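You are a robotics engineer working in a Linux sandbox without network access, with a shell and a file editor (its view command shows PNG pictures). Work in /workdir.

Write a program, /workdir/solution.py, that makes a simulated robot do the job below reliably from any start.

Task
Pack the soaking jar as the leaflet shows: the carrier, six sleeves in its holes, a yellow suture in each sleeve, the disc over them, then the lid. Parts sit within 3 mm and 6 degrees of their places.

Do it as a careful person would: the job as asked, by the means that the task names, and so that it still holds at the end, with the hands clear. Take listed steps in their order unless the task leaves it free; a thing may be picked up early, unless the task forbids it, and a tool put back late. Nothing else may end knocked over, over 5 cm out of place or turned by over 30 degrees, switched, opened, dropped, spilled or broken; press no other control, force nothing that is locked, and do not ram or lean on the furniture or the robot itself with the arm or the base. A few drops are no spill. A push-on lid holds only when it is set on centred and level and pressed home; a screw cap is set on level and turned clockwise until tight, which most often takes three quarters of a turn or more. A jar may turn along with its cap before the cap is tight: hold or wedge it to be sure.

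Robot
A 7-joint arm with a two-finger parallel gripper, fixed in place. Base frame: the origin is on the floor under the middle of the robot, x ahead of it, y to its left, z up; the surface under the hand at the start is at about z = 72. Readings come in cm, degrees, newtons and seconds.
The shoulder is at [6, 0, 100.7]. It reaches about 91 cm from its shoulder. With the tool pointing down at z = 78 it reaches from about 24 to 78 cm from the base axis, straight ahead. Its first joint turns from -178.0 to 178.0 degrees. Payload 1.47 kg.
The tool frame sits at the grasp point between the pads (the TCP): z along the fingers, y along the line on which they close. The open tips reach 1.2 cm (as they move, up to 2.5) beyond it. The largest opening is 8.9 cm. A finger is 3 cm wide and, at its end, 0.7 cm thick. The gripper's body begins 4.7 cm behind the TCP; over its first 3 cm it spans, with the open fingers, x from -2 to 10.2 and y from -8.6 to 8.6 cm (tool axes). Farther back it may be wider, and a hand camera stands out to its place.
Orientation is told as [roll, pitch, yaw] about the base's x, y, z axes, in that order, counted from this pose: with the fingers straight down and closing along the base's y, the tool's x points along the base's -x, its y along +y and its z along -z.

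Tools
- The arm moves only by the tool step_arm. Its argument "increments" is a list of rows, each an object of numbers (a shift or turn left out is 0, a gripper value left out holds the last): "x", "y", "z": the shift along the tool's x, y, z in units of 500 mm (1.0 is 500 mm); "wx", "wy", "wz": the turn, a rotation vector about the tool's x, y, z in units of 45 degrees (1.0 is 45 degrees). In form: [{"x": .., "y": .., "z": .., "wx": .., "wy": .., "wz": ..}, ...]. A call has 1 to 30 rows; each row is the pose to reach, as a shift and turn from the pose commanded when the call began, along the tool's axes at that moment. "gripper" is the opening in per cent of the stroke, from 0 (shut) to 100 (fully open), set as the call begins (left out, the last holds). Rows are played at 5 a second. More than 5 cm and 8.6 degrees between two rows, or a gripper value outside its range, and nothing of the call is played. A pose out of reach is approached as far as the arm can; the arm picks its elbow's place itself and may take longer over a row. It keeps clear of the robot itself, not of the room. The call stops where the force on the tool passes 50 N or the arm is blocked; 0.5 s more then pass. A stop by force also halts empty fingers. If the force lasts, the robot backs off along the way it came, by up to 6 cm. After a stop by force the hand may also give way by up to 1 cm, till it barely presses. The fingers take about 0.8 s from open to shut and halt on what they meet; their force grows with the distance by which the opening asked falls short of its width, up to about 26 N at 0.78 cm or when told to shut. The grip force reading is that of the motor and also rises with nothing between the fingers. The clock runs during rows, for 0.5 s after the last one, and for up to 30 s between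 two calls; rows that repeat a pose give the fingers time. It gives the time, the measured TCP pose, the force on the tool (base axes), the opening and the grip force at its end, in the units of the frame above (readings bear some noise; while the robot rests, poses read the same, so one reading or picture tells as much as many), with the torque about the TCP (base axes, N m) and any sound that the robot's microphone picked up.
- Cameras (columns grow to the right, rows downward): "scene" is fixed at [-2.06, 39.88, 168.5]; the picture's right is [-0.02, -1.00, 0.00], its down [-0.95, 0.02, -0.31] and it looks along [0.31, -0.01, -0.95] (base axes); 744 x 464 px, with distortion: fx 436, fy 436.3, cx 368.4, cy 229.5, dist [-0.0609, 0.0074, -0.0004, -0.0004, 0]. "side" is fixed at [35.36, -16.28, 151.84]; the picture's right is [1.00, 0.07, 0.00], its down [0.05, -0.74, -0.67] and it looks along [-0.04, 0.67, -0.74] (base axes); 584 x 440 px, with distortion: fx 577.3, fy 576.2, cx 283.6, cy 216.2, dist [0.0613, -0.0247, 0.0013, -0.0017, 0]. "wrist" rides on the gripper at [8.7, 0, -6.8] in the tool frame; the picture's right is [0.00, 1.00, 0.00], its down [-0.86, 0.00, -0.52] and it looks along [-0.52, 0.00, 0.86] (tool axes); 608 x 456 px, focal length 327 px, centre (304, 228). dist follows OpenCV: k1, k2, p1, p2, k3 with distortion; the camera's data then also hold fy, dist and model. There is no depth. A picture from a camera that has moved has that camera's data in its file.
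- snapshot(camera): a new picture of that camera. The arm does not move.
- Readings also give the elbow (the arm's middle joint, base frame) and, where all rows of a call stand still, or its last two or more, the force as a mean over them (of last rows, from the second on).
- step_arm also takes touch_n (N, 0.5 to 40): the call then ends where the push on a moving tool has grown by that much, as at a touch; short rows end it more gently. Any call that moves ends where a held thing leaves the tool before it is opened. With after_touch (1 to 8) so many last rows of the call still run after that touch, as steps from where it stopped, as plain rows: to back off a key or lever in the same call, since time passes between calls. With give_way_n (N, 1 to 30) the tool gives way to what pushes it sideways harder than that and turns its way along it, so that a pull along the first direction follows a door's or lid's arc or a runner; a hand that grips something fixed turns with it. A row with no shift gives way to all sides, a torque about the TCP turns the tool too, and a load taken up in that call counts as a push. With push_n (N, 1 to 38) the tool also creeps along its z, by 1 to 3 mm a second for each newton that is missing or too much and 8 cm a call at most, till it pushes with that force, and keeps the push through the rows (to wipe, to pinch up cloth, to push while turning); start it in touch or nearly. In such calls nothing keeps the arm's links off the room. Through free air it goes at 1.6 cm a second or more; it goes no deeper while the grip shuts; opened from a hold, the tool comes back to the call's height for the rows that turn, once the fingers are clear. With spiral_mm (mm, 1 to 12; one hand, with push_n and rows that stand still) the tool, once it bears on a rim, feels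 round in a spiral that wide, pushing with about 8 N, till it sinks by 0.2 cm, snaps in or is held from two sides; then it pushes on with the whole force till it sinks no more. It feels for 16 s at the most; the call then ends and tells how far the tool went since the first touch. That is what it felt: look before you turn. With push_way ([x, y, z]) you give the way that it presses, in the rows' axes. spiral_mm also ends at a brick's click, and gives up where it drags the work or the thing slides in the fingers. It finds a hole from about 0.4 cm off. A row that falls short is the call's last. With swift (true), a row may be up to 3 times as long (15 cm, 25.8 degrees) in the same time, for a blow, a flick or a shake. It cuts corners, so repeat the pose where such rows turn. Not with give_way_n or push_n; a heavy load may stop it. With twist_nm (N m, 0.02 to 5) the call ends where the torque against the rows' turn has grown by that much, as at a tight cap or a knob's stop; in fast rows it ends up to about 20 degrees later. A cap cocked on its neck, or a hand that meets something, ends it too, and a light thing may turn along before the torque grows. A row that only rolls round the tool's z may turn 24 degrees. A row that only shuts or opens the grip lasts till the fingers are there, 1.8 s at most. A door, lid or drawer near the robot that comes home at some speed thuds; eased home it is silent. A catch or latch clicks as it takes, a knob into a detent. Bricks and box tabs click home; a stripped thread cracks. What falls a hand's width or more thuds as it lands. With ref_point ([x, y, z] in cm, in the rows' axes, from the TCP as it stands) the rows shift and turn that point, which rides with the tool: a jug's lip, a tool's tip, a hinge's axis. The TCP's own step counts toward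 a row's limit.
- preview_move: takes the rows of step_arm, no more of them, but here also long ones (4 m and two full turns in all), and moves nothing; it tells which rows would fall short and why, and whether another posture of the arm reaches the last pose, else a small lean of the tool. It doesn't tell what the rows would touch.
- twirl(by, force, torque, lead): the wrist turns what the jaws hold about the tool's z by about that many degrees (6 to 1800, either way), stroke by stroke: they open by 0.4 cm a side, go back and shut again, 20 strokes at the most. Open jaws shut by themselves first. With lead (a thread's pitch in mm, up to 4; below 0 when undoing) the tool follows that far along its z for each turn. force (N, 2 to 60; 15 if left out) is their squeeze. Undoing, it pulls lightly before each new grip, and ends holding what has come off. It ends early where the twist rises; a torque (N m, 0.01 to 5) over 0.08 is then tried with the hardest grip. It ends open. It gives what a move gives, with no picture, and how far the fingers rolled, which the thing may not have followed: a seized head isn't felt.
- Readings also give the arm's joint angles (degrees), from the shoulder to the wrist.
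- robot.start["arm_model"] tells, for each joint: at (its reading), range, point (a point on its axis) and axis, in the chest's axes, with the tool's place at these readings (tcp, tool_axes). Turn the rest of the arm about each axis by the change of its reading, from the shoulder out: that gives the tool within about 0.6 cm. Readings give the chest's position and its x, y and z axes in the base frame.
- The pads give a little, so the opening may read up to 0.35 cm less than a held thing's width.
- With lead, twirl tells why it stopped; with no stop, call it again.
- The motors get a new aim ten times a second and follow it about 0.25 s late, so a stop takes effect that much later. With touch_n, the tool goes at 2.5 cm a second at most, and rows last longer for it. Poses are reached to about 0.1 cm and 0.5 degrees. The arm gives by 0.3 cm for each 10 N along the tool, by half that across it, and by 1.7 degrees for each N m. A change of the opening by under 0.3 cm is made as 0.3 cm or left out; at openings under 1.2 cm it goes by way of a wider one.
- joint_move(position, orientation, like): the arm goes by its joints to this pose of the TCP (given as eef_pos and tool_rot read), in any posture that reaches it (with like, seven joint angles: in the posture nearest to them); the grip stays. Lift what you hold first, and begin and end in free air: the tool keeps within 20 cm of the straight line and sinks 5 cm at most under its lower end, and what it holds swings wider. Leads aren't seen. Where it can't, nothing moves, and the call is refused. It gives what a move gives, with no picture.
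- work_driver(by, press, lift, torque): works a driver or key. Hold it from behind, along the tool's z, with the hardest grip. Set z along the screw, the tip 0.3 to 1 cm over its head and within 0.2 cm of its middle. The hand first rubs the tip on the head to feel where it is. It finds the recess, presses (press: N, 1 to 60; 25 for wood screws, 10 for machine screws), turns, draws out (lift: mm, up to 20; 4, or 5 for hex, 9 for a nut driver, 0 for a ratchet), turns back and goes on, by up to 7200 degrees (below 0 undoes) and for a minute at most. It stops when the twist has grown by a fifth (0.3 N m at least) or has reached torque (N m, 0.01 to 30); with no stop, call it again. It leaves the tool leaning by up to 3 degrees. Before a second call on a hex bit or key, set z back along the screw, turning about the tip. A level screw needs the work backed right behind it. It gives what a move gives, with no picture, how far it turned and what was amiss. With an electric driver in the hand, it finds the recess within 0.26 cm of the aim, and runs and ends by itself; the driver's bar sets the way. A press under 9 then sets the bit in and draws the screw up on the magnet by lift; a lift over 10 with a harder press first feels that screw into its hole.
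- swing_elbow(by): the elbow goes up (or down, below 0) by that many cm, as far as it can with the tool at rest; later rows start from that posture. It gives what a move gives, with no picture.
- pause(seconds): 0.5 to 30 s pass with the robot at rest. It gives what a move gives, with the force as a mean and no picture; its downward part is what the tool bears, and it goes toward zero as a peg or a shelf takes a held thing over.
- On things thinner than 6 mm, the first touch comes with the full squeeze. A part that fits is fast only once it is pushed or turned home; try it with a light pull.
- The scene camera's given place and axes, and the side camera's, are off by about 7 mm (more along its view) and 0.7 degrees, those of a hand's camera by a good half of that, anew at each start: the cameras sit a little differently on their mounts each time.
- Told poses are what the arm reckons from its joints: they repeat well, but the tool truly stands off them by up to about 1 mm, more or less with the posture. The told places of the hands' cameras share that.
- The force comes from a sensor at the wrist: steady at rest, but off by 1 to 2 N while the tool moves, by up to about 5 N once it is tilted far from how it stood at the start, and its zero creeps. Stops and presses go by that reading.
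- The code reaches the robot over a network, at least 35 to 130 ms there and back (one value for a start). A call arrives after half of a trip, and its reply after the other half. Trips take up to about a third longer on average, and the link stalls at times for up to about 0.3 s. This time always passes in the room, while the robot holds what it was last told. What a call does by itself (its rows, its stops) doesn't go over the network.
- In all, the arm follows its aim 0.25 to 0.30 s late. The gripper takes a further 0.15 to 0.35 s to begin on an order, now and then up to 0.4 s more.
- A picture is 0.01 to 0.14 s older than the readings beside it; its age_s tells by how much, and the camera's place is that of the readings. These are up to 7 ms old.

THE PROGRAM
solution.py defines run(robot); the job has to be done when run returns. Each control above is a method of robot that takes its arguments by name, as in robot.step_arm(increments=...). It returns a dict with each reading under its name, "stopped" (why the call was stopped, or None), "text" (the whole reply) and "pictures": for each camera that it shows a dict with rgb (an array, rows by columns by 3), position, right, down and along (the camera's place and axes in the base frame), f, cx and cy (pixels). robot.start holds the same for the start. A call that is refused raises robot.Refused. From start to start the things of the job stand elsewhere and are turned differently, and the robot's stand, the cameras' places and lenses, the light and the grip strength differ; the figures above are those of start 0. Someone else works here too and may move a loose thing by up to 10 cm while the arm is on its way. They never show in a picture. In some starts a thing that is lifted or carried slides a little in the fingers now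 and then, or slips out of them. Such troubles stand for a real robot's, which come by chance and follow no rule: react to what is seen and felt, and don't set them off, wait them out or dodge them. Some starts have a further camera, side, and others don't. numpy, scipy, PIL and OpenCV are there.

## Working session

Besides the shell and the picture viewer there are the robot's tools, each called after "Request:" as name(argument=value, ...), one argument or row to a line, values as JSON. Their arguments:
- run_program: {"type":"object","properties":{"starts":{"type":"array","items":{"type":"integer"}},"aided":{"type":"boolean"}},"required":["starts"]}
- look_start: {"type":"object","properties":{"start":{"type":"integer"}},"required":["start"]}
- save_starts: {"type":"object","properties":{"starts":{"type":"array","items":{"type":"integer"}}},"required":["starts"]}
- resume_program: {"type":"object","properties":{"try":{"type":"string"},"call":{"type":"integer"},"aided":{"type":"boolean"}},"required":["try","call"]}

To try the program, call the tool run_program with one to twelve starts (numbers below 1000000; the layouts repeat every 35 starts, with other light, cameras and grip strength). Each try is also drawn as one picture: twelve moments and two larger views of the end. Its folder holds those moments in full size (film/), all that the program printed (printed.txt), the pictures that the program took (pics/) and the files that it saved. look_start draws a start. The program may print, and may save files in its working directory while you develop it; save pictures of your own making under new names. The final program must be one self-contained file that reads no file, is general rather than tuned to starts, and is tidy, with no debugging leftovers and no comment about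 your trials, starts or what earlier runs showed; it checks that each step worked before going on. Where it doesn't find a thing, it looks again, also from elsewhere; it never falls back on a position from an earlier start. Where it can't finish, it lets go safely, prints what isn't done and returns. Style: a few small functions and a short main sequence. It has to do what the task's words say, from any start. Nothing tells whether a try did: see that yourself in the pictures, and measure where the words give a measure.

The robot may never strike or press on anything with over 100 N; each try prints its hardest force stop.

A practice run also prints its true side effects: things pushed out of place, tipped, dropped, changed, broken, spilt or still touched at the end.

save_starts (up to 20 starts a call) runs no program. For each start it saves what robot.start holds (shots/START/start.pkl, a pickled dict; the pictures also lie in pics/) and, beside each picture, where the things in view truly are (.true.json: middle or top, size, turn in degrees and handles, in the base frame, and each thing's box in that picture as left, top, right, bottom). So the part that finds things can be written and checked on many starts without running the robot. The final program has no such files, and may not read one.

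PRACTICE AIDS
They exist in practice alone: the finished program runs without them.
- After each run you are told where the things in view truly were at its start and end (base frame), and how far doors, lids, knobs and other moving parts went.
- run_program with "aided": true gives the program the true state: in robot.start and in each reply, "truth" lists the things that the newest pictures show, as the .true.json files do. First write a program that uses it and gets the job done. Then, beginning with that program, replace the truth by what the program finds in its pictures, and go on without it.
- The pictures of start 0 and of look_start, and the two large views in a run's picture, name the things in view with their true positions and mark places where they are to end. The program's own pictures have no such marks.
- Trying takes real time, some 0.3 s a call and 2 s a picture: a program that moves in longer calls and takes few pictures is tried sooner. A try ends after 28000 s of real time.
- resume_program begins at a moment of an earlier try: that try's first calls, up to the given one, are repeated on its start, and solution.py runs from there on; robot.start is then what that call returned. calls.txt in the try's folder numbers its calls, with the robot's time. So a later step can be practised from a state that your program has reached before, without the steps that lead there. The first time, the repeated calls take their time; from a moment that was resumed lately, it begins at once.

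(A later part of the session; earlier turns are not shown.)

View /workdir/dev/scene_a.png

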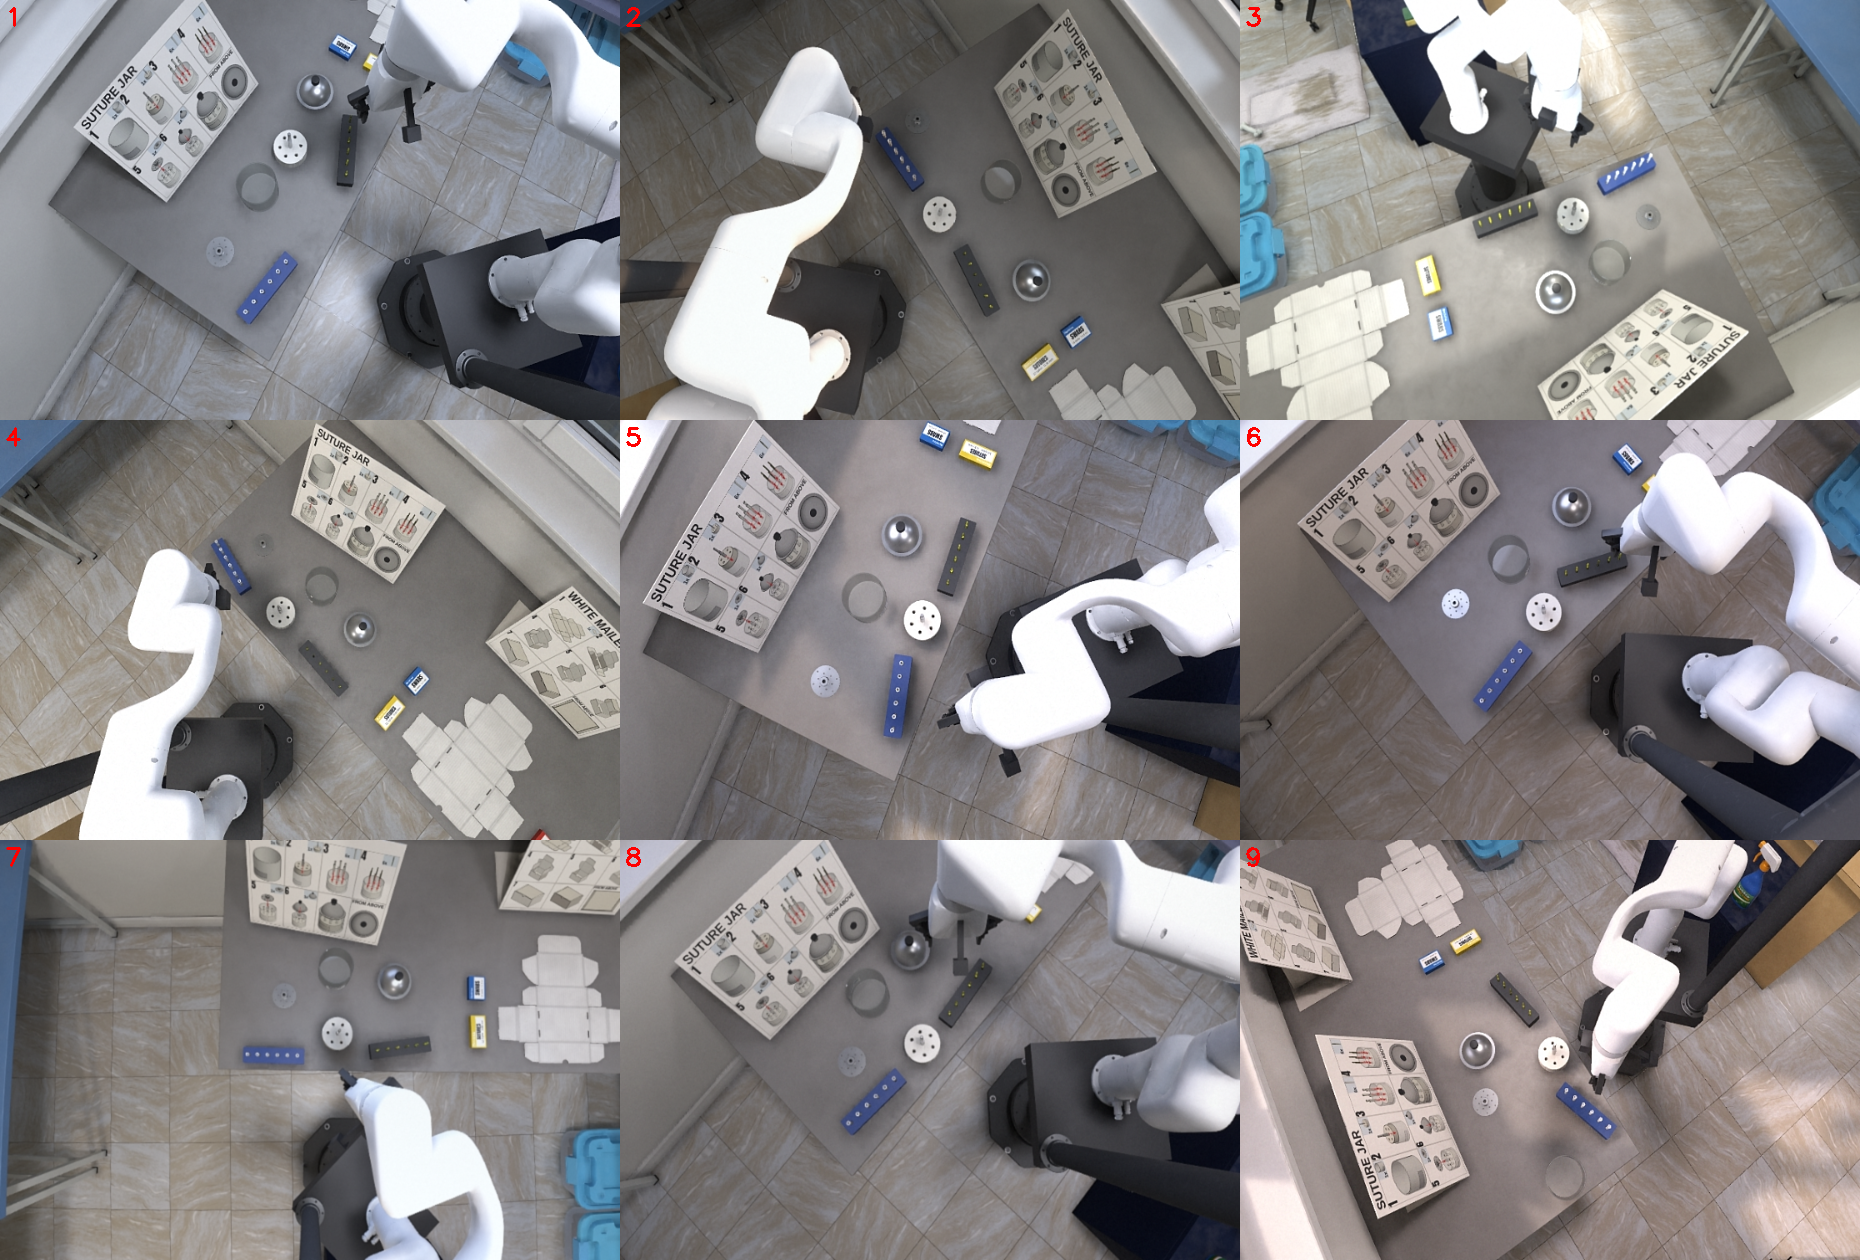

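View /workdir/dev/wrist_a.png

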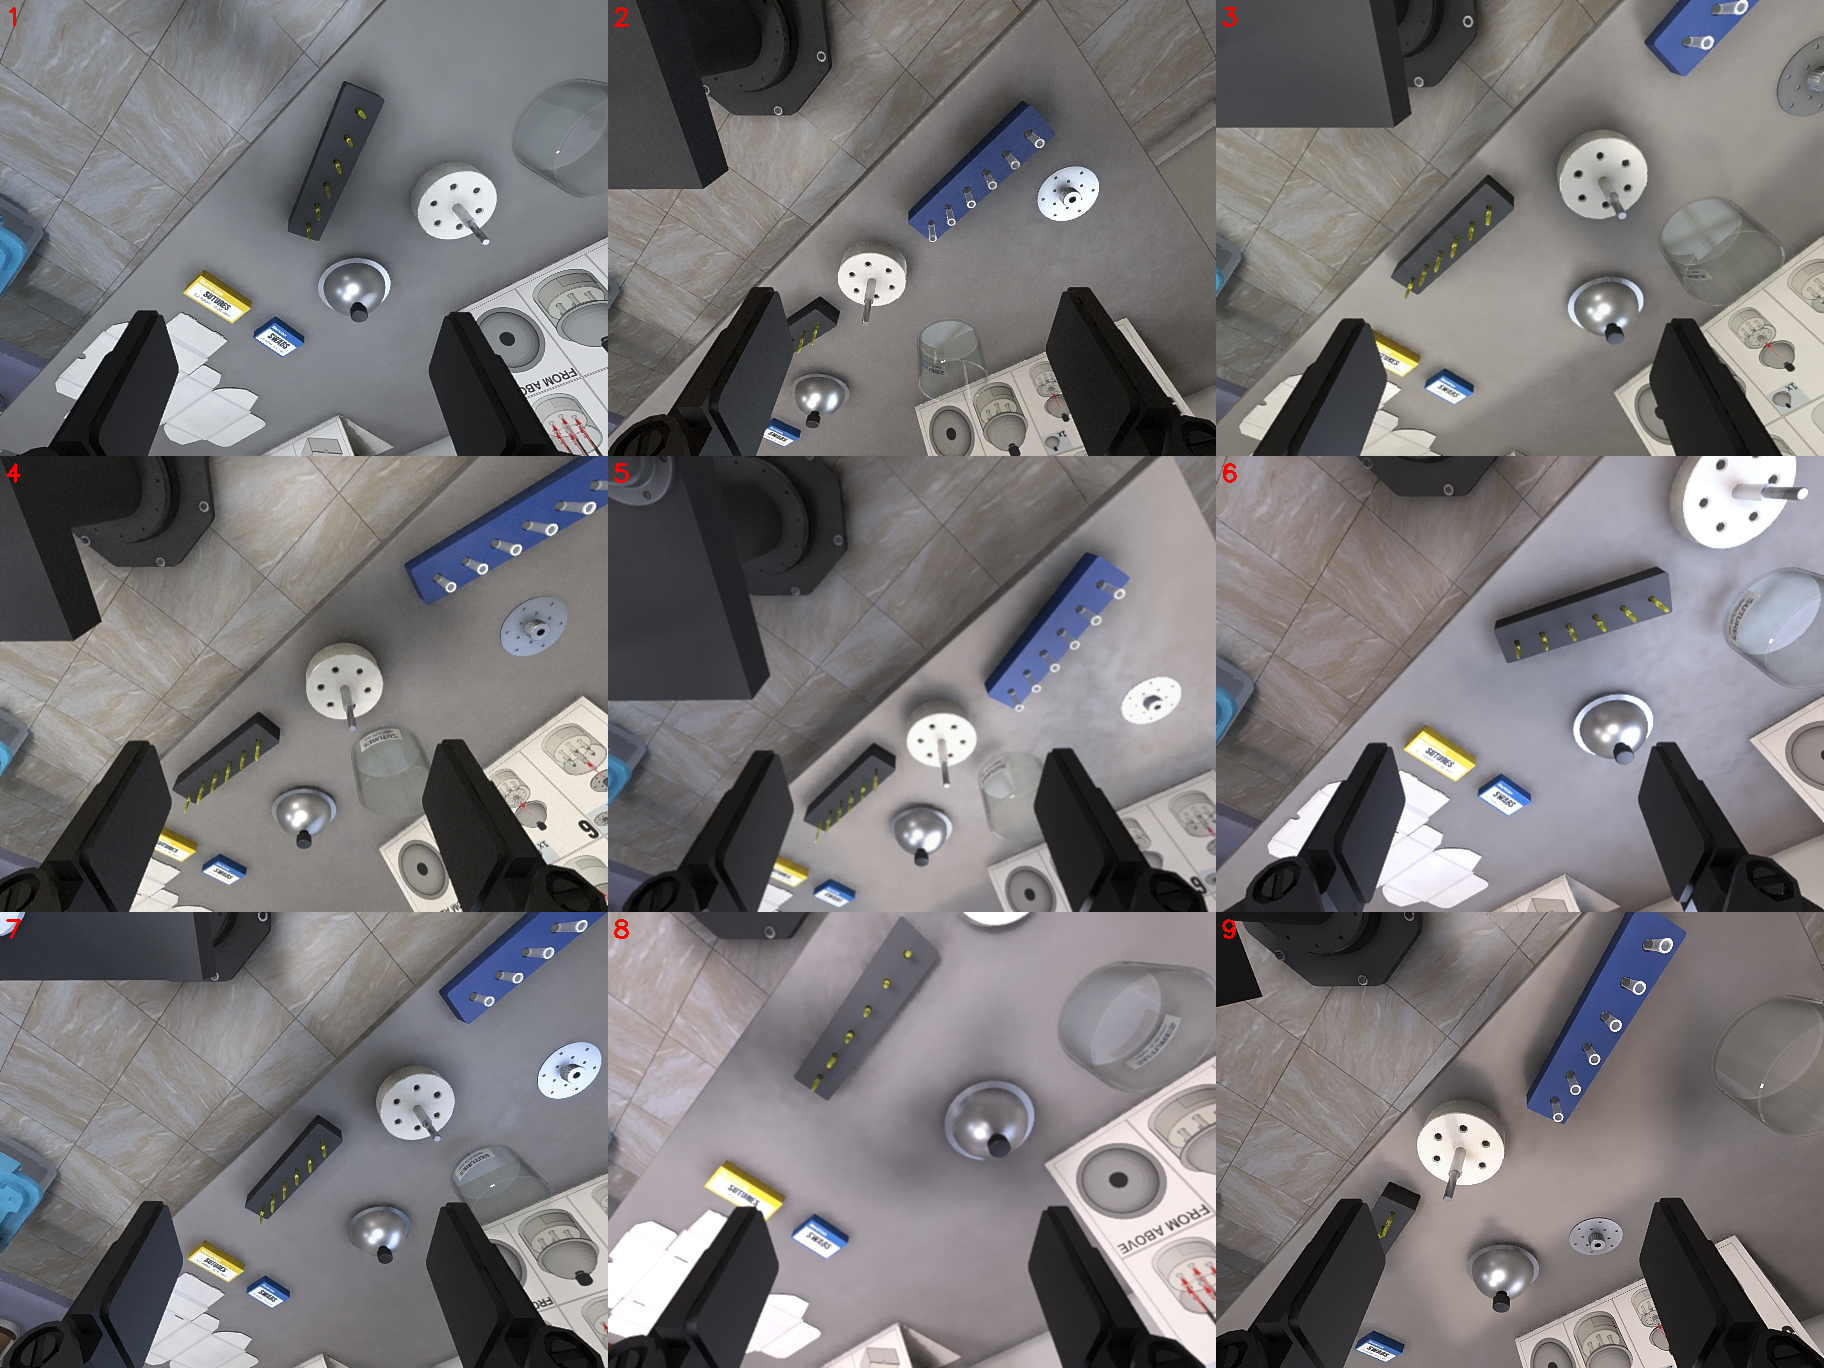

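```bash
cd /workdir && cat > solution.py <<'E'
import numpy as np, pickle, time, os
from scipy.spatial.transform import Rotation as Rot
R0=np.diag([-1.,1.,-1.])
def rot(rpy): return Rot.from_euler('xyz',rpy,degrees=True).as_matrix()@R0
class Arm:
    def __init__(s,robot): s.r=robot; s.last=robot.start
    @property
    def p(s): return np.array(s.last['eef_pos'],float)
    @property
    def R(s): return rot(s.last['tool_rot'])
    def go(s,p,rpy,grip=None,step=4.0,**kw):
        R=s.R; d=R.T@(np.array(p,float)-s.p); w=Rot.from_matrix(R.T@rot(rpy)).as_rotvec(degrees=True)
        n=int(max(1,np.ceil(np.linalg.norm(d)/step),np.ceil(np.linalg.norm(w)/8)))
        rows=[dict(zip(('x','y','z','wx','wy','wz'),map(float,np.r_[d/50,w/45]*(i+1)/n))) for i in range(n)]
        if grip is not None: kw['gripper']=grip
        t=time.time()
        s.last=s.r.step_arm(increments=rows,**kw)
        print('go',np.round(p,2),rpy,'->',s.last['eef_pos'],s.last['tool_rot'],s.last['stopped'],list(s.last.get('pictures',{})),s.last['joint angles'],'%.1fs'%(time.time()-t))
        return s.last
def run(robot):
    print(os.getcwd(), os.listdir('.'), os.path.exists('/workdir/dev'))
    a=Arm(robot)
    log=[]
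    def shot(cam='wrist'):
        t=time.time()
        r=robot.snapshot(camera=cam); print('snap %.1f'%(time.time()-t), list(r)); log.append(r)
    r=a.go([35,48,104],[0,0,40])
    print(r['text']); print({k:type(v) for k,v in r.items()})
    shot()
    a.go([40,52,100],[0,-35,40]); shot()
    a.go([28.2,44.8,90],[0,0,40]); shot()
    a.go([22,39,84],[0,-20,40]); shot()
    a.go([22,39,92],[0,0,40])
    a.go([13.7,54,92],[0,0,45])
    a.go([13.7,54,83],[0,0,45]); shot()
    a.go([13.7,54,92],[0,0,45])
    a.go([34.5,67.2,92],[0,0,45])
    a.go([33.5,66.2,81],[0,0,45]); shot()
    a.go([33.5,66.2,92],[0,0,45])
    a.go([42.6,54.7,88],[0,0,40]); shot()
    a.go([52,30.4,90],[0,0,20])
    a.go([50,29.4,84],[0,0,20]); shot()
    a.go([37,28,92],[0,0,20])
    a.go([37,28,83],[0,0,20]); shot()
    for g in (50,20,0):
        a.go([37,28,86],[0,0,20],grip=g); print(a.last['grip_width']); shot(); shot('side')
    pickle.dump(log,open('log.pkl','wb'))
E
```

```text
(no output)
```

Request:
run_program(
  starts=[0],
  aided=true,
)

```text
start 0: the program ran to its end; ended at 30 s after 34 calls; force stops 0; side effects: none; picture: runs/003_start0/film.png
truly, at the start (base frame, cm): suture carrier middle [28.2, 44.8, 77.5], turned -58.0 degrees; needle sleeve middle [8.3, 59.2, 75.5], turned -44.0 degrees; needle sleeve middle [10.4, 57.1, 75.5], turned -44.0 degrees; needle sleeve middle [12.6, 55.1, 75.5], turned -44.0 degrees; needle sleeve middle [14.8, 53.0, 75.5], turned -44.0 degrees; needle sleeve middle [16.9, 50.9, 75.5], turned -44.0 degrees; needle sleeve middle [19.1, 48.8, 75.5], turned -44.0 degrees; suture hank middle [31.7, 33.2, 75.7], turned -45.0 degrees; suture hank middle [33.8, 31.1, 75.7], turned -45.0 degrees; suture hank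 middle [35.9, 29.0, 75.7], turned -45.0 degrees; suture hank middle [38.0, 26.8, 75.7], turned -45.0 degrees; suture hank middle [40.1, 24.7, 75.7], turned -45.0 degrees; suture hank middle [42.2, 22.6, 75.7], turned -45.0 degrees; hold-down disc middle [34.5, 67.2, 72.8], turned -73.0 degrees; glass soaking jar middle [42.6, 54.7, 76.0], turned 119.0 degrees; domed lid middle [52.0, 30.4, 75.5], turned -34.0 degrees
truly, at the end (base frame, cm): suture carrier middle [28.2, 44.8, 77.5], turned -58.0 degrees; suture hank middle [31.7, 33.2, 75.7], turned -45.0 degrees; suture hank middle [33.8, 31.1, 75.7], turned -45.0 degrees; suture hank middle [35.9, 29.0, 75.7], turned -45.0 degrees; suture hank middle [38.0, 26.8, 75.7], turned -45.0 degrees; suture hank middle [40.1, 24.7, 75.7], turned -45.0 degrees; suture hank middle [42.2, 22.6, 75.7], turned -45.0 degrees; hold-down disc middle [34.5, 67.2, 72.8], turned -73.0 degrees; glass soaking jar middle [42.6, 54.7, 76.0], turned 119.0 degrees; domed lid middle [52.0, 30.4, 75.5], turned -34.0 degrees; hank block middle [37.0, 27.8, 73.4], turned -45.0 degrees; suture packet middle [60.7, 12.6, 72.8], turned 46.0 degrees; swab packet middle [69.9, 21.8, 72.8], turned 43.0 degrees; sleeve block middle [13.7, 54.0, 73.4], turned -44.0 degrees; white mailer left inner wall middle [70.1, 7.0, 72.1], turned to 0.0 degrees (shut 90.0, open 0.0); white mailer left wall top middle [72.5, 4.6, 72.1], turned to 0.0 degrees (shut 90.0, open 0.0)
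truly, parts that move: white mailer left inner wall turns from 90 (shut) to 0 (open) degrees: 0 at the start, 0 to 0 on the way, 0 at the end; white mailer left wall top turns from 90 (shut) to 0 (open) degrees: 0 at the start, 0 to 0 on the way, 0 at the end
153.3] 0.7s
go [13.7 54.  92. ] [0, 0, 45] -> [13.77, 54.01, 91.99] [-0.1, 0.3, 44.8] None [] [74.6, 17.2, 8.1, 103.0, -2.6, 60.3, -141.3] 1.1s
go [13.7 54.  83. ] [0, 0, 45] -> [13.73, 54.08, 82.98] [0.1, 0.2, 44.8] None [] [73.8, 24.2, 8.8, 108.9, -4.6, 47.3, -139.9] 0.8s
snap 0.5 ['stopped', 'text', 'taken', 'truth', 'pictures']
go [13.7 54.  92. ] [0, 0, 45] -> [13.69, 53.91, 91.98] [0.3, -0.2, 45.3] None [] [75.2, 16.5, 7.4, 104.2, -2.3, 59.2, -141.9] 0.8s
go [34.5 67.2 92. ] [0, 0, 45] -> [31.98, 65.54, 92.07] [-0.2, -0.2, 45.0] None [] [67.6, 66.4, 4.5, 21.4, -4.4, 92.2, -155.8] 1.8s
go [33.5 66.2 81. ] [0, 0, 45] -> [33.51, 66.23, 81.07] [-0.1, 0.0, 45.0] None [] [66.3, 67.2, 3.4, 38.0, -3.3, 74.9, -156.6] 1.2s
snap 0.5 ['stopped', 'text', 'taken', 'truth', 'pictures']
go [33.5 66.2 92. ] [0, 0, 45] -> [33.37, 66.03, 87.18] [0.0, -0.2, 45.1] None [] [67.2, 73.3, 2.5, 16.7, -2.4, 89.9, -157.2] 0.9s
go [42.6 54.7 88. ] [0, 0, 40] -> [42.54, 54.66, 87.79] [0.1, 0.0, 40.1] None [] [28.0, 52.1, 48.0, 69.0, -37.5, 74.1, -145.9] 1.9s
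snap 0.5 ['stopped', 'text', 'taken', 'truth', 'pictures']
go [52.  30.4 90. ] [0, 0, 20] -> [51.91, 30.38, 90.08] [-0.2, -0.1, 19.8] None [] [-12.1, 29.0, 53.9, 102.7, -26.7, 61.9, -148.4] 1.4s
go [50.  29.4 84. ] [0, 0, 20] -> [50.08, 29.32, 83.98] [0.0, 0.3, 19.8] None [] [-12.5, 30.8, 51.4, 111.2, -30.1, 52.8, -145.7] 1.3s
snap 0.5 ['stopped', 'text', 'taken', 'truth', 'pictures']
go [37 28 92] [0, 0, 20] -> [36.97, 27.93, 91.99] [0.0, -0.1, 20.1] None [] [-26.7, -17.0, 65.5, 132.0, 18.6, 56.6, -172.7] 0.9s
go [37 28 83] [0, 0, 20] -> [37.04, 28.08, 83.04] [0.2, 0.2, 20.1] None [] [-27.4, 9.2, 69.3, 138.0, -13.2, 39.6, -148.2] 0.7s
snap 0.5 ['stopped', 'text', 'taken', 'truth', 'pictures']
go [37 28 86] [0, 0, 20] -> [37.0, 28.03, 86.01] [0.2, -0.2, 20.2] None [] [-35.7, -3.6, 77.7, 137.0, 5.3, 43.7, -162.1] 0.7s
4.48
snap 0.8 ['stopped', 'text', 'taken', 'truth', 'pictures']
snap 0.5 ['stopped', 'text', 'taken', 'truth', 'pictures']
go [37 28 86] [0, 0, 20] -> [37.01, 27.94, 86.02] [-0.3, 0.0, 19.7] None [] [-36.1, -3.3, 78.1, 136.8, 4.3, 44.0, -160.8] 0.7s
1.8
snap 0.5 ['stopped', 'text', 'taken', 'truth', 'pictures']
snap 0.6 ['stopped', 'text', 'taken', 'truth', 'pictures']
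go [37 28 86] [0, 0, 20] -> [36.93, 28.0, 85.93] [0.2, -0.2, 20.2] None [] [-35.5, -3.8, 77.5, 137.3, 5.5, 43.5, -162.3] 0.9s
0.0
snap 0.5 ['stopped', 'text', 'taken', 'truth', 'pictures']
snap 0.5 ['stopped', 'text', 'taken', 'truth', 'pictures']
```

```bash
cd /workdir && ls -R runs/003_start0 | head -60; cat runs/003_start0/printed.txt | head -50; cat runs/003_start0/calls.txt | head
```

```text
runs/003_start0:
calls.txt
film
film.png
log.pkl
pics
printed.txt
solution.py

runs/003_start0/film:
00_0s.png
01_6s.png
02_6s.png
03_11s.png
04_11s.png
05_16s.png
06_16s.png
07_22s.png
08_22s.png
09_27s.png
10_27s.png
11_30s.png

runs/003_start0/pics:
000_scene.json
000_scene.png
000_side.json
000_side.png
000_wrist.json
000_wrist.png
002_wrist.json
002_wrist.png
004_wrist.json
004_wrist.png
006_wrist.json
006_wrist.png
009_wrist.json
009_wrist.png
013_wrist.json
013_wrist.png
018_wrist.json
018_wrist.png
022_wrist.json
022_wrist.png
026_wrist.json
026_wrist.png
029_wrist.json
029_wrist.png
032_wrist.json
032_wrist.png
033_side.json
033_side.png
035_wrist.json
035_wrist.png
036_side.json
036_side.png
038_wrist.json
038_wrist.png
039_side.json
039_side.png
/workdir/runs/003_start0 ['.link', 'solution.py', 'printed.txt', 'pics'] True
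go [ 35  48 104] [0, 0, 40] -> [34.95, 48.01, 104.02] [-0.2, 0.0, 40.1] None [] [57.2, 16.7, 2.1, 83.7, -0.8, 79.7, -160.7] 1.0s
time: 1.6
eef_pos: [34.95, 48.01, 104.02]
tool_rot: [-0.2, 0.0, 40.1]
ft_force: [-0.4, -0.1, 0.2]
torque: [0.03, -0.02, 0.0]
grip_width: 8.88
finger_force: 0.0
joint angles: [57.2, 16.7, 2.1, 83.7, -0.8, 79.7, -160.7]
elbow: [13.11, 11.39, 127.28]
joints allow a turn about the tool's z of: [360.0, -10.0]
chest position: [0.0, -0.01, 100.71]
chest axes: [[1.0, 0.0, 0.0001], [0.0, 1.0, 0.0001], [-0.0001, -0.0001, 1.0]]
{'stopped': <class 'NoneType'>, 'text': <class 'str'>, 'time': <class 'float'>, 'eef_pos': <class 'list'>, 'tool_rot': <class 'list'>, 'ft_force': <class 'list'>, 'torque': <class 'list'>, 'grip_width': <class 'float'>, 'finger_force': <class 'float'>, 'joint angles': <class 'list'>, 'elbow': <class 'list'>, "joints allow a turn about the tool's z of": <class 'list'>, 'chest position': <class 'list'>, 'chest axes': <class 'list'>, 'truth': <class 'list'>, 'pictures': <class 'dict'>}
snap 0.5 ['stopped', 'text', 'taken', 'truth', 'pictures']
go [ 40  52 100] [0, -35, 40] -> [40.01, 51.97, 100.01] [0.2, -34.7, 39.6] None [] [59.6, 8.7, -1.4, 114.1, -23.8, 25.9, -142.7] 1.0s
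snap 0.6 ['stopped', 'text', 'taken', 'truth', 'pictures']
go [28.2 44.8 90. ] [0, 0, 40] -> [28.17, 44.75, 89.94] [-0.1, -0.6, 40.2] None [] [57.9, 9.5, 6.1, 117.1, -1.7, 52.9, -155.3] 1.0s
snap 0.5 ['stopped', 'text', 'taken', 'truth', 'pictures']
go [22 39 84] [0, -20, 40] -> [22.06, 39.1, 84.13] [0.1, -20.1, 39.7] None [] [58.7, -4.2, 9.4, 151.1, -30.1, 17.5, -124.0] 0.7s
snap 0.8 ['stopped', 'text', 'taken', 'truth', 'pictures']
go [22 39 92] [0, 0, 40] -> [21.99, 38.98, 91.89] [0.0, 0.2, 40.4] None [] [62.7, -5.7, 4.8, 131.6, 0.8, 54.4, -153.3] 0.7s
go [13.7 54.  92. ] [0, 0, 45] -> [13.77, 54.01, 91.99] [-0.1, 0.3, 44.8] None [] [74.6, 17.2, 8.1, 103.0, -2.6, 60.3, -141.3] 1.1s
go [13.7 54.  83. ] [0, 0, 45] -> [13.73, 54.08, 82.98] [0.1, 0.2, 44.8] None [] [73.8, 24.2, 8.8, 108.9, -4.6, 47.3, -139.9] 0.8s
snap 0.5 ['stopped', 'text', 'taken', 'truth', 'pictures']
go [13.7 54.  92. ] [0, 0, 45] -> [13.69, 53.91, 91.98] [0.3, -0.2, 45.3] None [] [75.2, 16.5, 7.4, 104.2, -2.3, 59.2, -141.9] 0.8s
go [34.5 67.2 92. ] [0, 0, 45] -> [31.98, 65.54, 92.07] [-0.2, -0.2, 45.0] None [] [67.6, 66.4, 4.5, 21.4, -4.4, 92.2, -155.8] 1.8s
go [33.5 66.2 81. ] [0, 0, 45] -> [33.51, 66.23, 81.07] [-0.1, 0.0, 45.0] None [] [66.3, 67.2, 3.4, 38.0, -3.3, 74.9, -156.6] 1.2s
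snap 0.5 ['stopped', 'text', 'taken', 'truth', 'pictures']
go [33.5 66.2 92. ] [0, 0, 45] -> [33.37, 66.03, 87.18] [0.0, -0.2, 45.1] None [] [67.2, 73.3, 2.5, 16.7, -2.4, 89.9, -157.2] 0.9s
go [42.6 54.7 88. ] [0, 0, 40] -> [42.54, 54.66, 87.79] [0.1, 0.0, 40.1] None [] [28.0, 52.1, 48.0, 69.0, -37.5, 74.1, -145.9] 1.9s
snap 0.5 ['stopped', 'text', 'taken', 'truth', 'pictures']
go [52.  30.4 90. ] [0, 0, 20] -> [51.91, 30.38, 90.08] [-0.2, -0.1, 19.8] None [] [-12.1, 29.0, 53.9, 102.7, -26.7, 61.9, -148.4] 1.4s
go [50.  29.4 84. ] [0, 0, 20] -> [50.08, 29.32, 83.98] [0.0, 0.3, 19.8] None [] [-12.5, 30.8, 51.4, 111.2, -30.1, 52.8, -145.7] 1.3s
snap 0.5 ['stopped', 'text', 'taken', 'truth', 'pictures']
go [37 28 92] [0, 0, 20] -> [36.97, 27.93, 91.99] [0.0, -0.1, 20.1] None [] [-26.7, -17.0, 65.5, 132.0, 18.6, 56.6, -172.7] 0.9s
go [37 28 83] [0, 0, 20] -> [37.04, 28.08, 83.04] [0.2, 0.2, 20.1] None [] [-27.4, 9.2, 69.3, 138.0, -13.2, 39.6, -148.2] 0.7s
snap 0.5 ['stopped', 'text', 'taken', 'truth', 'pictures']
go [37 28 86] [0, 0, 20] -> [37.0, 28.03, 86.01] [0.2, -0.2, 20.2] None [] [-35.7, -3.6, 77.7, 137.0, 5.3, 43.7, -162.1] 0.7s
4.48
snap 0.8 ['stopped', 'text', 'taken', 'truth', 'pictures']
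snap 0.5 ['stopped', 'text', 'taken', 'truth', 'pictures']
go [37 28 86] [0, 0, 20] -> [37.01, 27.94, 86.02] [-0.3, 0.0, 19.7] None [] [-36.1, -3.3, 78.1, 136.8, 4.3, 44.0, -160.8] 0.7s
1.8
snap 0.5 ['stopped', 'text', 'taken', 'truth', 'pictures']
snap 0.6 ['stopped', 'text', 'taken', 'truth', 'pictures']
go [37 28 86] [0, 0, 20] -> [36.93, 28.0, 85.93] [0.2, -0.2, 20.2] None [] [-35.5, -3.8, 77.5, 137.3, 5.5, 43.5, -162.3] 0.9s
0.0
snap 0.5 ['stopped', 'text', 'taken', 'truth', 'pictures']
1 1.6 s step_arm
2 1.6 s snapshot
3 3.2 s step_arm
4 3.2 s snapshot
5 4.8 s step_arm
6 4.8 s snapshot
7 6.0 s step_arm
8 6.1 s snapshot
9 7.2 s step_arm
10 8.8 s step_arm
```

View /workdir/runs/003_start0/film.png

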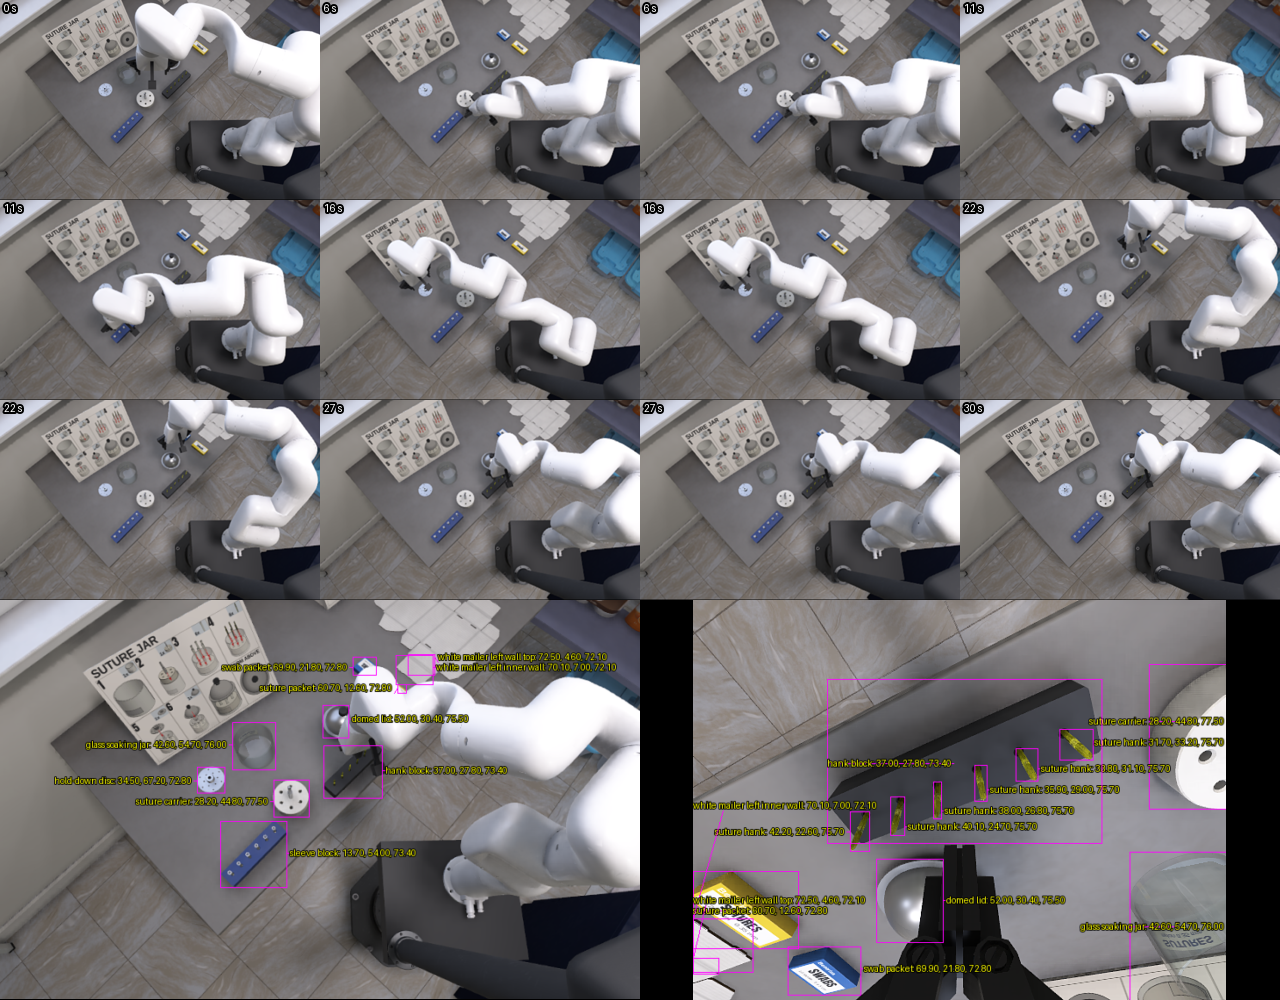

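```bash
cd /workdir && cat > dev/mont.py <<'E'
import sys, cv2, numpy as np
def mont(files,out,cols=2,sc=1.0,crop=None):
    ims=[]
    for f in files:
        im=cv2.imread(f) if isinstance(f,str) else f
        if crop: im=im[crop[1]:crop[3],crop[0]:crop[2]]
        if sc!=1: im=cv2.resize(im,None,fx=sc,fy=sc,interpolation=cv2.INTER_CUBIC if sc>1 else cv2.INTER_AREA)
        im=im.copy()
        if isinstance(f,str): cv2.putText(im,f.split('/')[-1][:-4],(5,18),0,0.6,(0,0,255),2)
        ims.append(im)
    H=max(i.shape[0] for i in ims);W=max(i.shape[1] for i in ims)
    ims=[cv2.copyMakeBorder(i,0,H-i.shape[0],0,W-i.shape[1],0) for i in ims]
    while len(ims)%cols: ims.append(ims[0]*0)
    cv2.imwrite(out,np.vstack([np.hstack(ims[i:i+cols]) for i in range(0,len(ims),cols)]))
if __name__=='__main__':
    import argparse
    a=argparse.ArgumentParser();a.add_argument('f',nargs='+');a.add_argument('-o',default='dev/m.png');a.add_argument('-c',type=int,default=2);a.add_argument('-s',type=float,default=1);a.add_argument('--crop',type=int,nargs=4)
    a=a.parse_args();mont(a.f,a.o,a.c,a.s,a.crop)
E
P=runs/003_start0/pics; python3 dev/mont.py $P/004_wrist.png $P/006_wrist.png $P/009_wrist.png $P/013_wrist.png -s 1.5 -o dev/m.png;  python3 dev/mont.py $P/018_wrist.png $P/022_wrist.png $P/026_wrist.png $P/029_wrist.png -s 1.5 -o dev/m2.png; ls $P
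```

```text
000_scene.json
000_scene.png
000_side.json
000_side.png
000_wrist.json
000_wrist.png
002_wrist.json
002_wrist.png
004_wrist.json
004_wrist.png
006_wrist.json
006_wrist.png
009_wrist.json
009_wrist.png
013_wrist.json
013_wrist.png
018_wrist.json
018_wrist.png
022_wrist.json
022_wrist.png
026_wrist.json
026_wrist.png
029_wrist.json
029_wrist.png
032_wrist.json
032_wrist.png
033_side.json
033_side.png
035_wrist.json
035_wrist.png
036_side.json
036_side.png
038_wrist.json
038_wrist.png
039_side.json
039_side.png
```

View /workdir/dev/m.png

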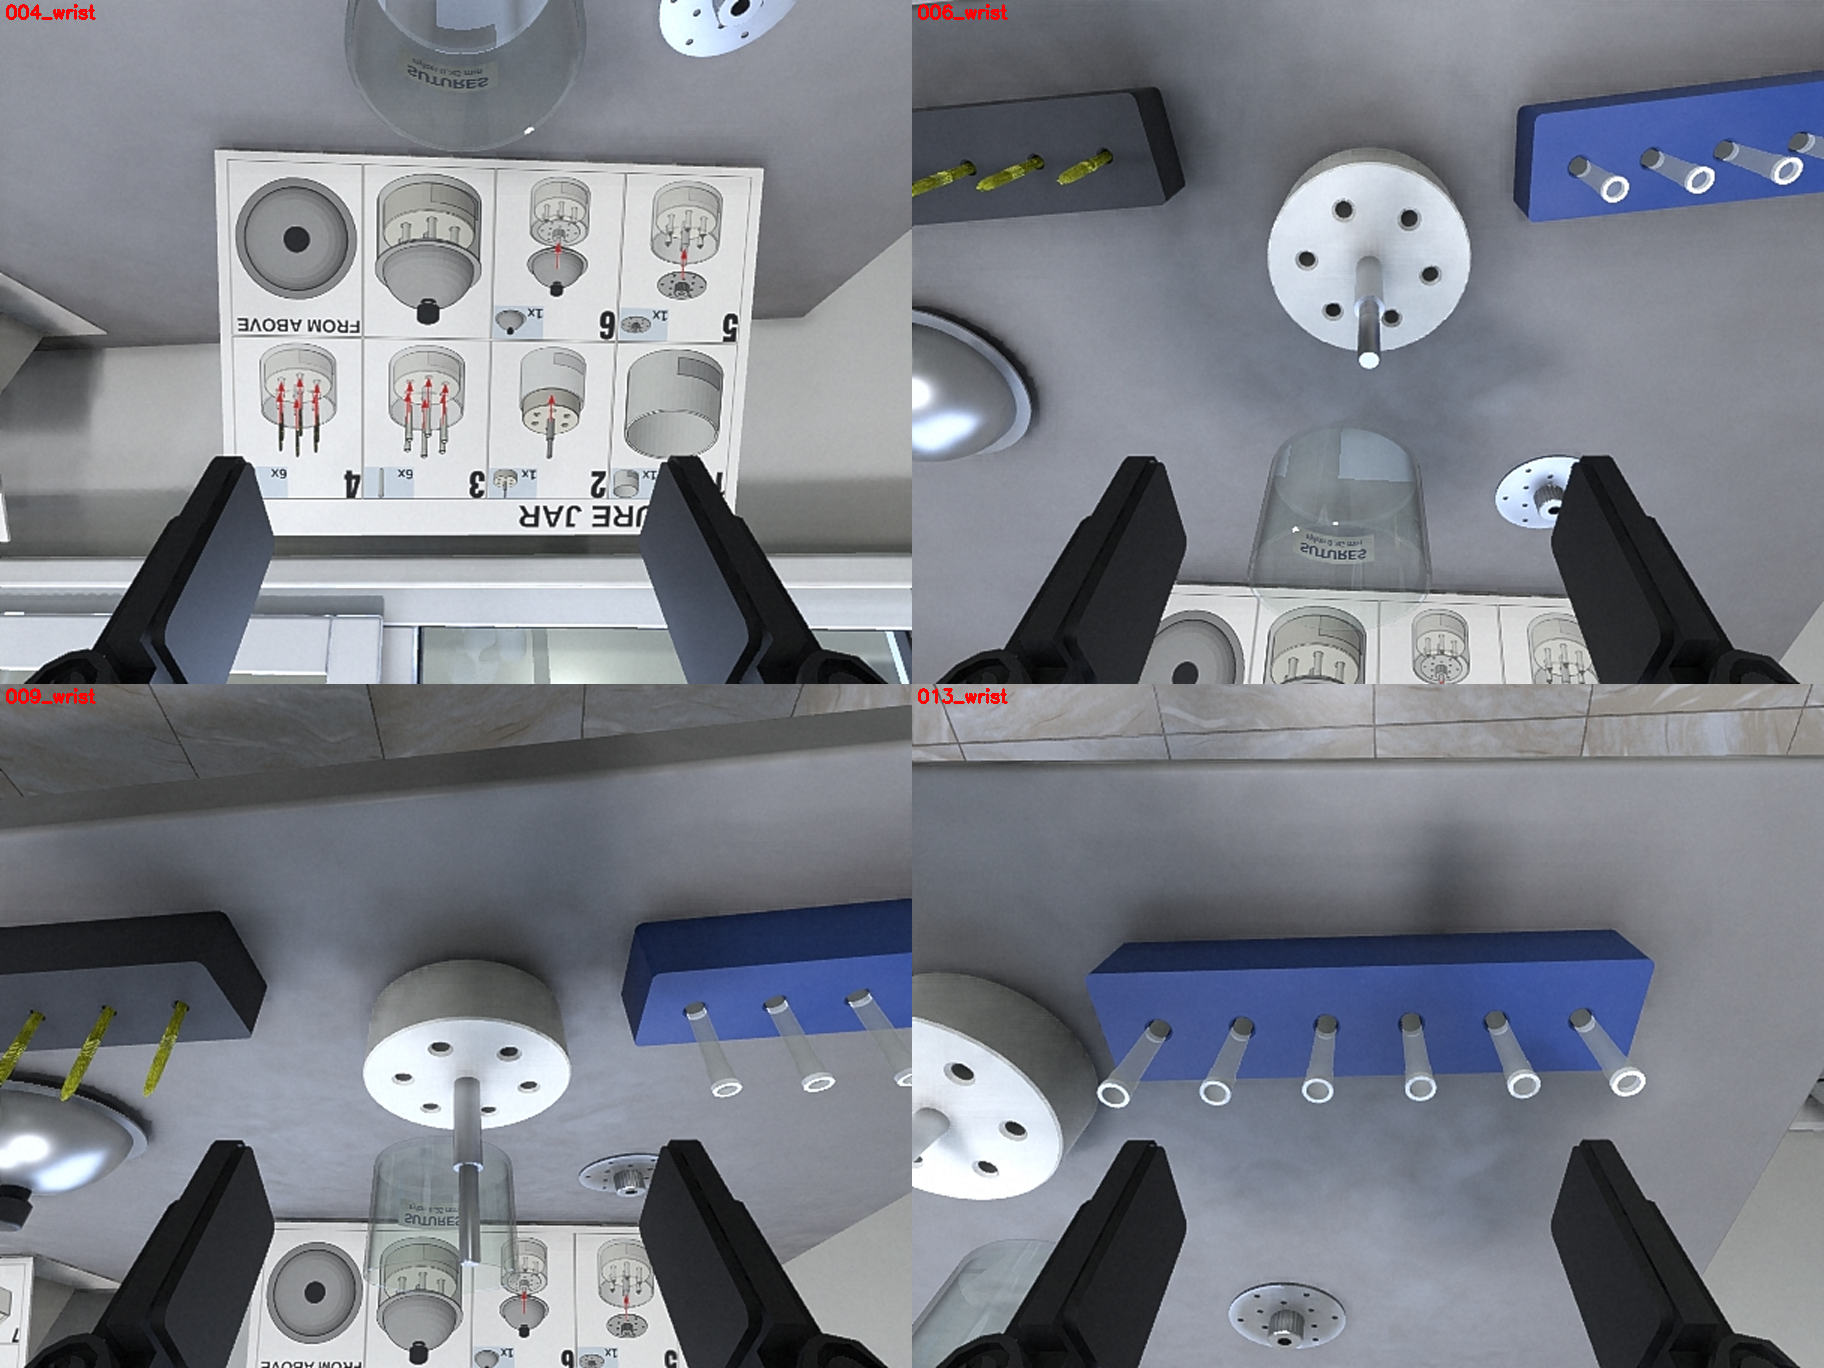

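View /workdir/dev/m2.png

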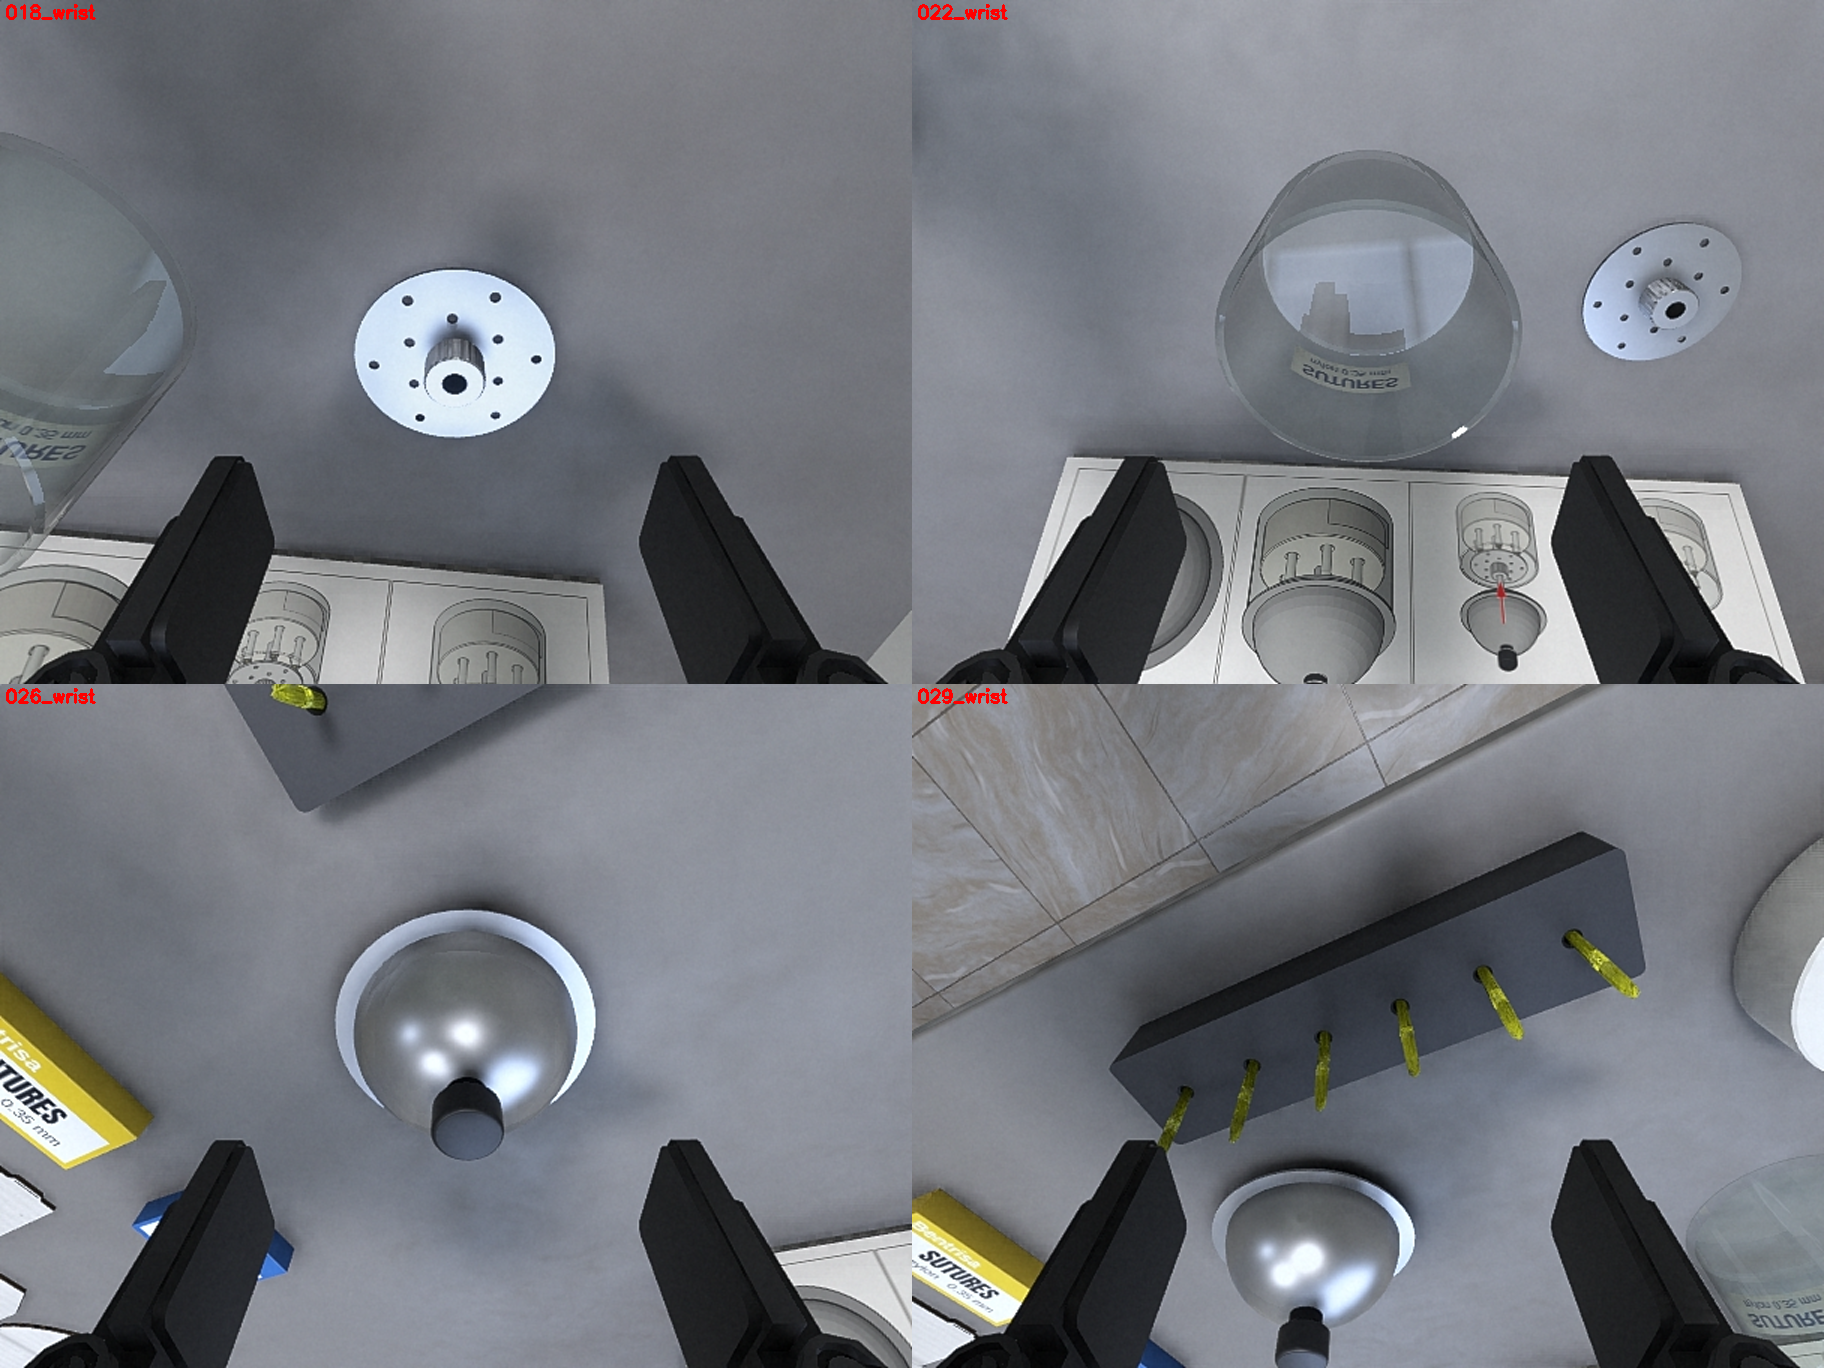

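```bash
cd /workdir && python3 - <<'E'
s=open('solution.py').read()
s=s[:s.index('def run(robot):')]
open('dev/base0.py','w').write(s)
s+='''
CAM=np.array([8.7,0,-6.8]); AX=np.array([-0.5182,0,0.8553])
def aim(P,dist,rpy):
    R=rot(rpy); return np.array(P,float)-R@(CAM+AX*dist)
def run(robot):
    a=Arm(robot)
    log=[]
    def shot(cam='wrist'):
        r=robot.snapshot(camera=cam); log.append((a.last,r))
    a.go([35,48,104],[0,0,40])
    for P in ([60,56,84],[48,68,84],[54,62,78],[45,71,78]):
        a.go(aim(P,24,[0,-25,45]),[0,-25,45]); shot()
    a.go([35,48,100],[0,0,40])
    for yaw in (30,-30,-90,-150,-210):
        a.go([28.2,44.8,92],[0,0,yaw]); a.go([28.2,44.8,86.5],[0,0,yaw]); shot()
    a.go([28.2,44.8,95],[0,0,-210]); shot(); shot('side'); shot('scene')
    a.go([28.2,44.8,95],[0,0,-90])
    a.go([28.2,44.8,95],[0,0,30])
    a.go([13.7,54,92],[0,0,45])
    a.go([13.7,54,80.5],[0,0,45]); shot()
    a.go([13.7,54,92],[0,0,45])
    a.go(aim([13.7,54,77],15,[0,-45,45])+[0,0,6],[0,-45,45])
    a.go(aim([13.7,54,77],15,[0,-45,45]),[0,-45,45]); shot()
    a.go([20,40,98],[0,-45,35])
    a.go(aim([37,28,77],15,[0,-45,35])+[0,0,6],[0,-45,35])
    a.go(aim([37,28,77],15,[0,-45,35]),[0,-45,35]); shot()
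    a.go([25,35,98],[0,-45,35])
    a.go(aim([28.2,44.8,78],20,[0,-45,45]),[0,-45,45]); shot()
    pickle.dump(log,open('log.pkl','wb'))
'''
open('solution.py','w').write(s)
E
```

```text
(no output)
```

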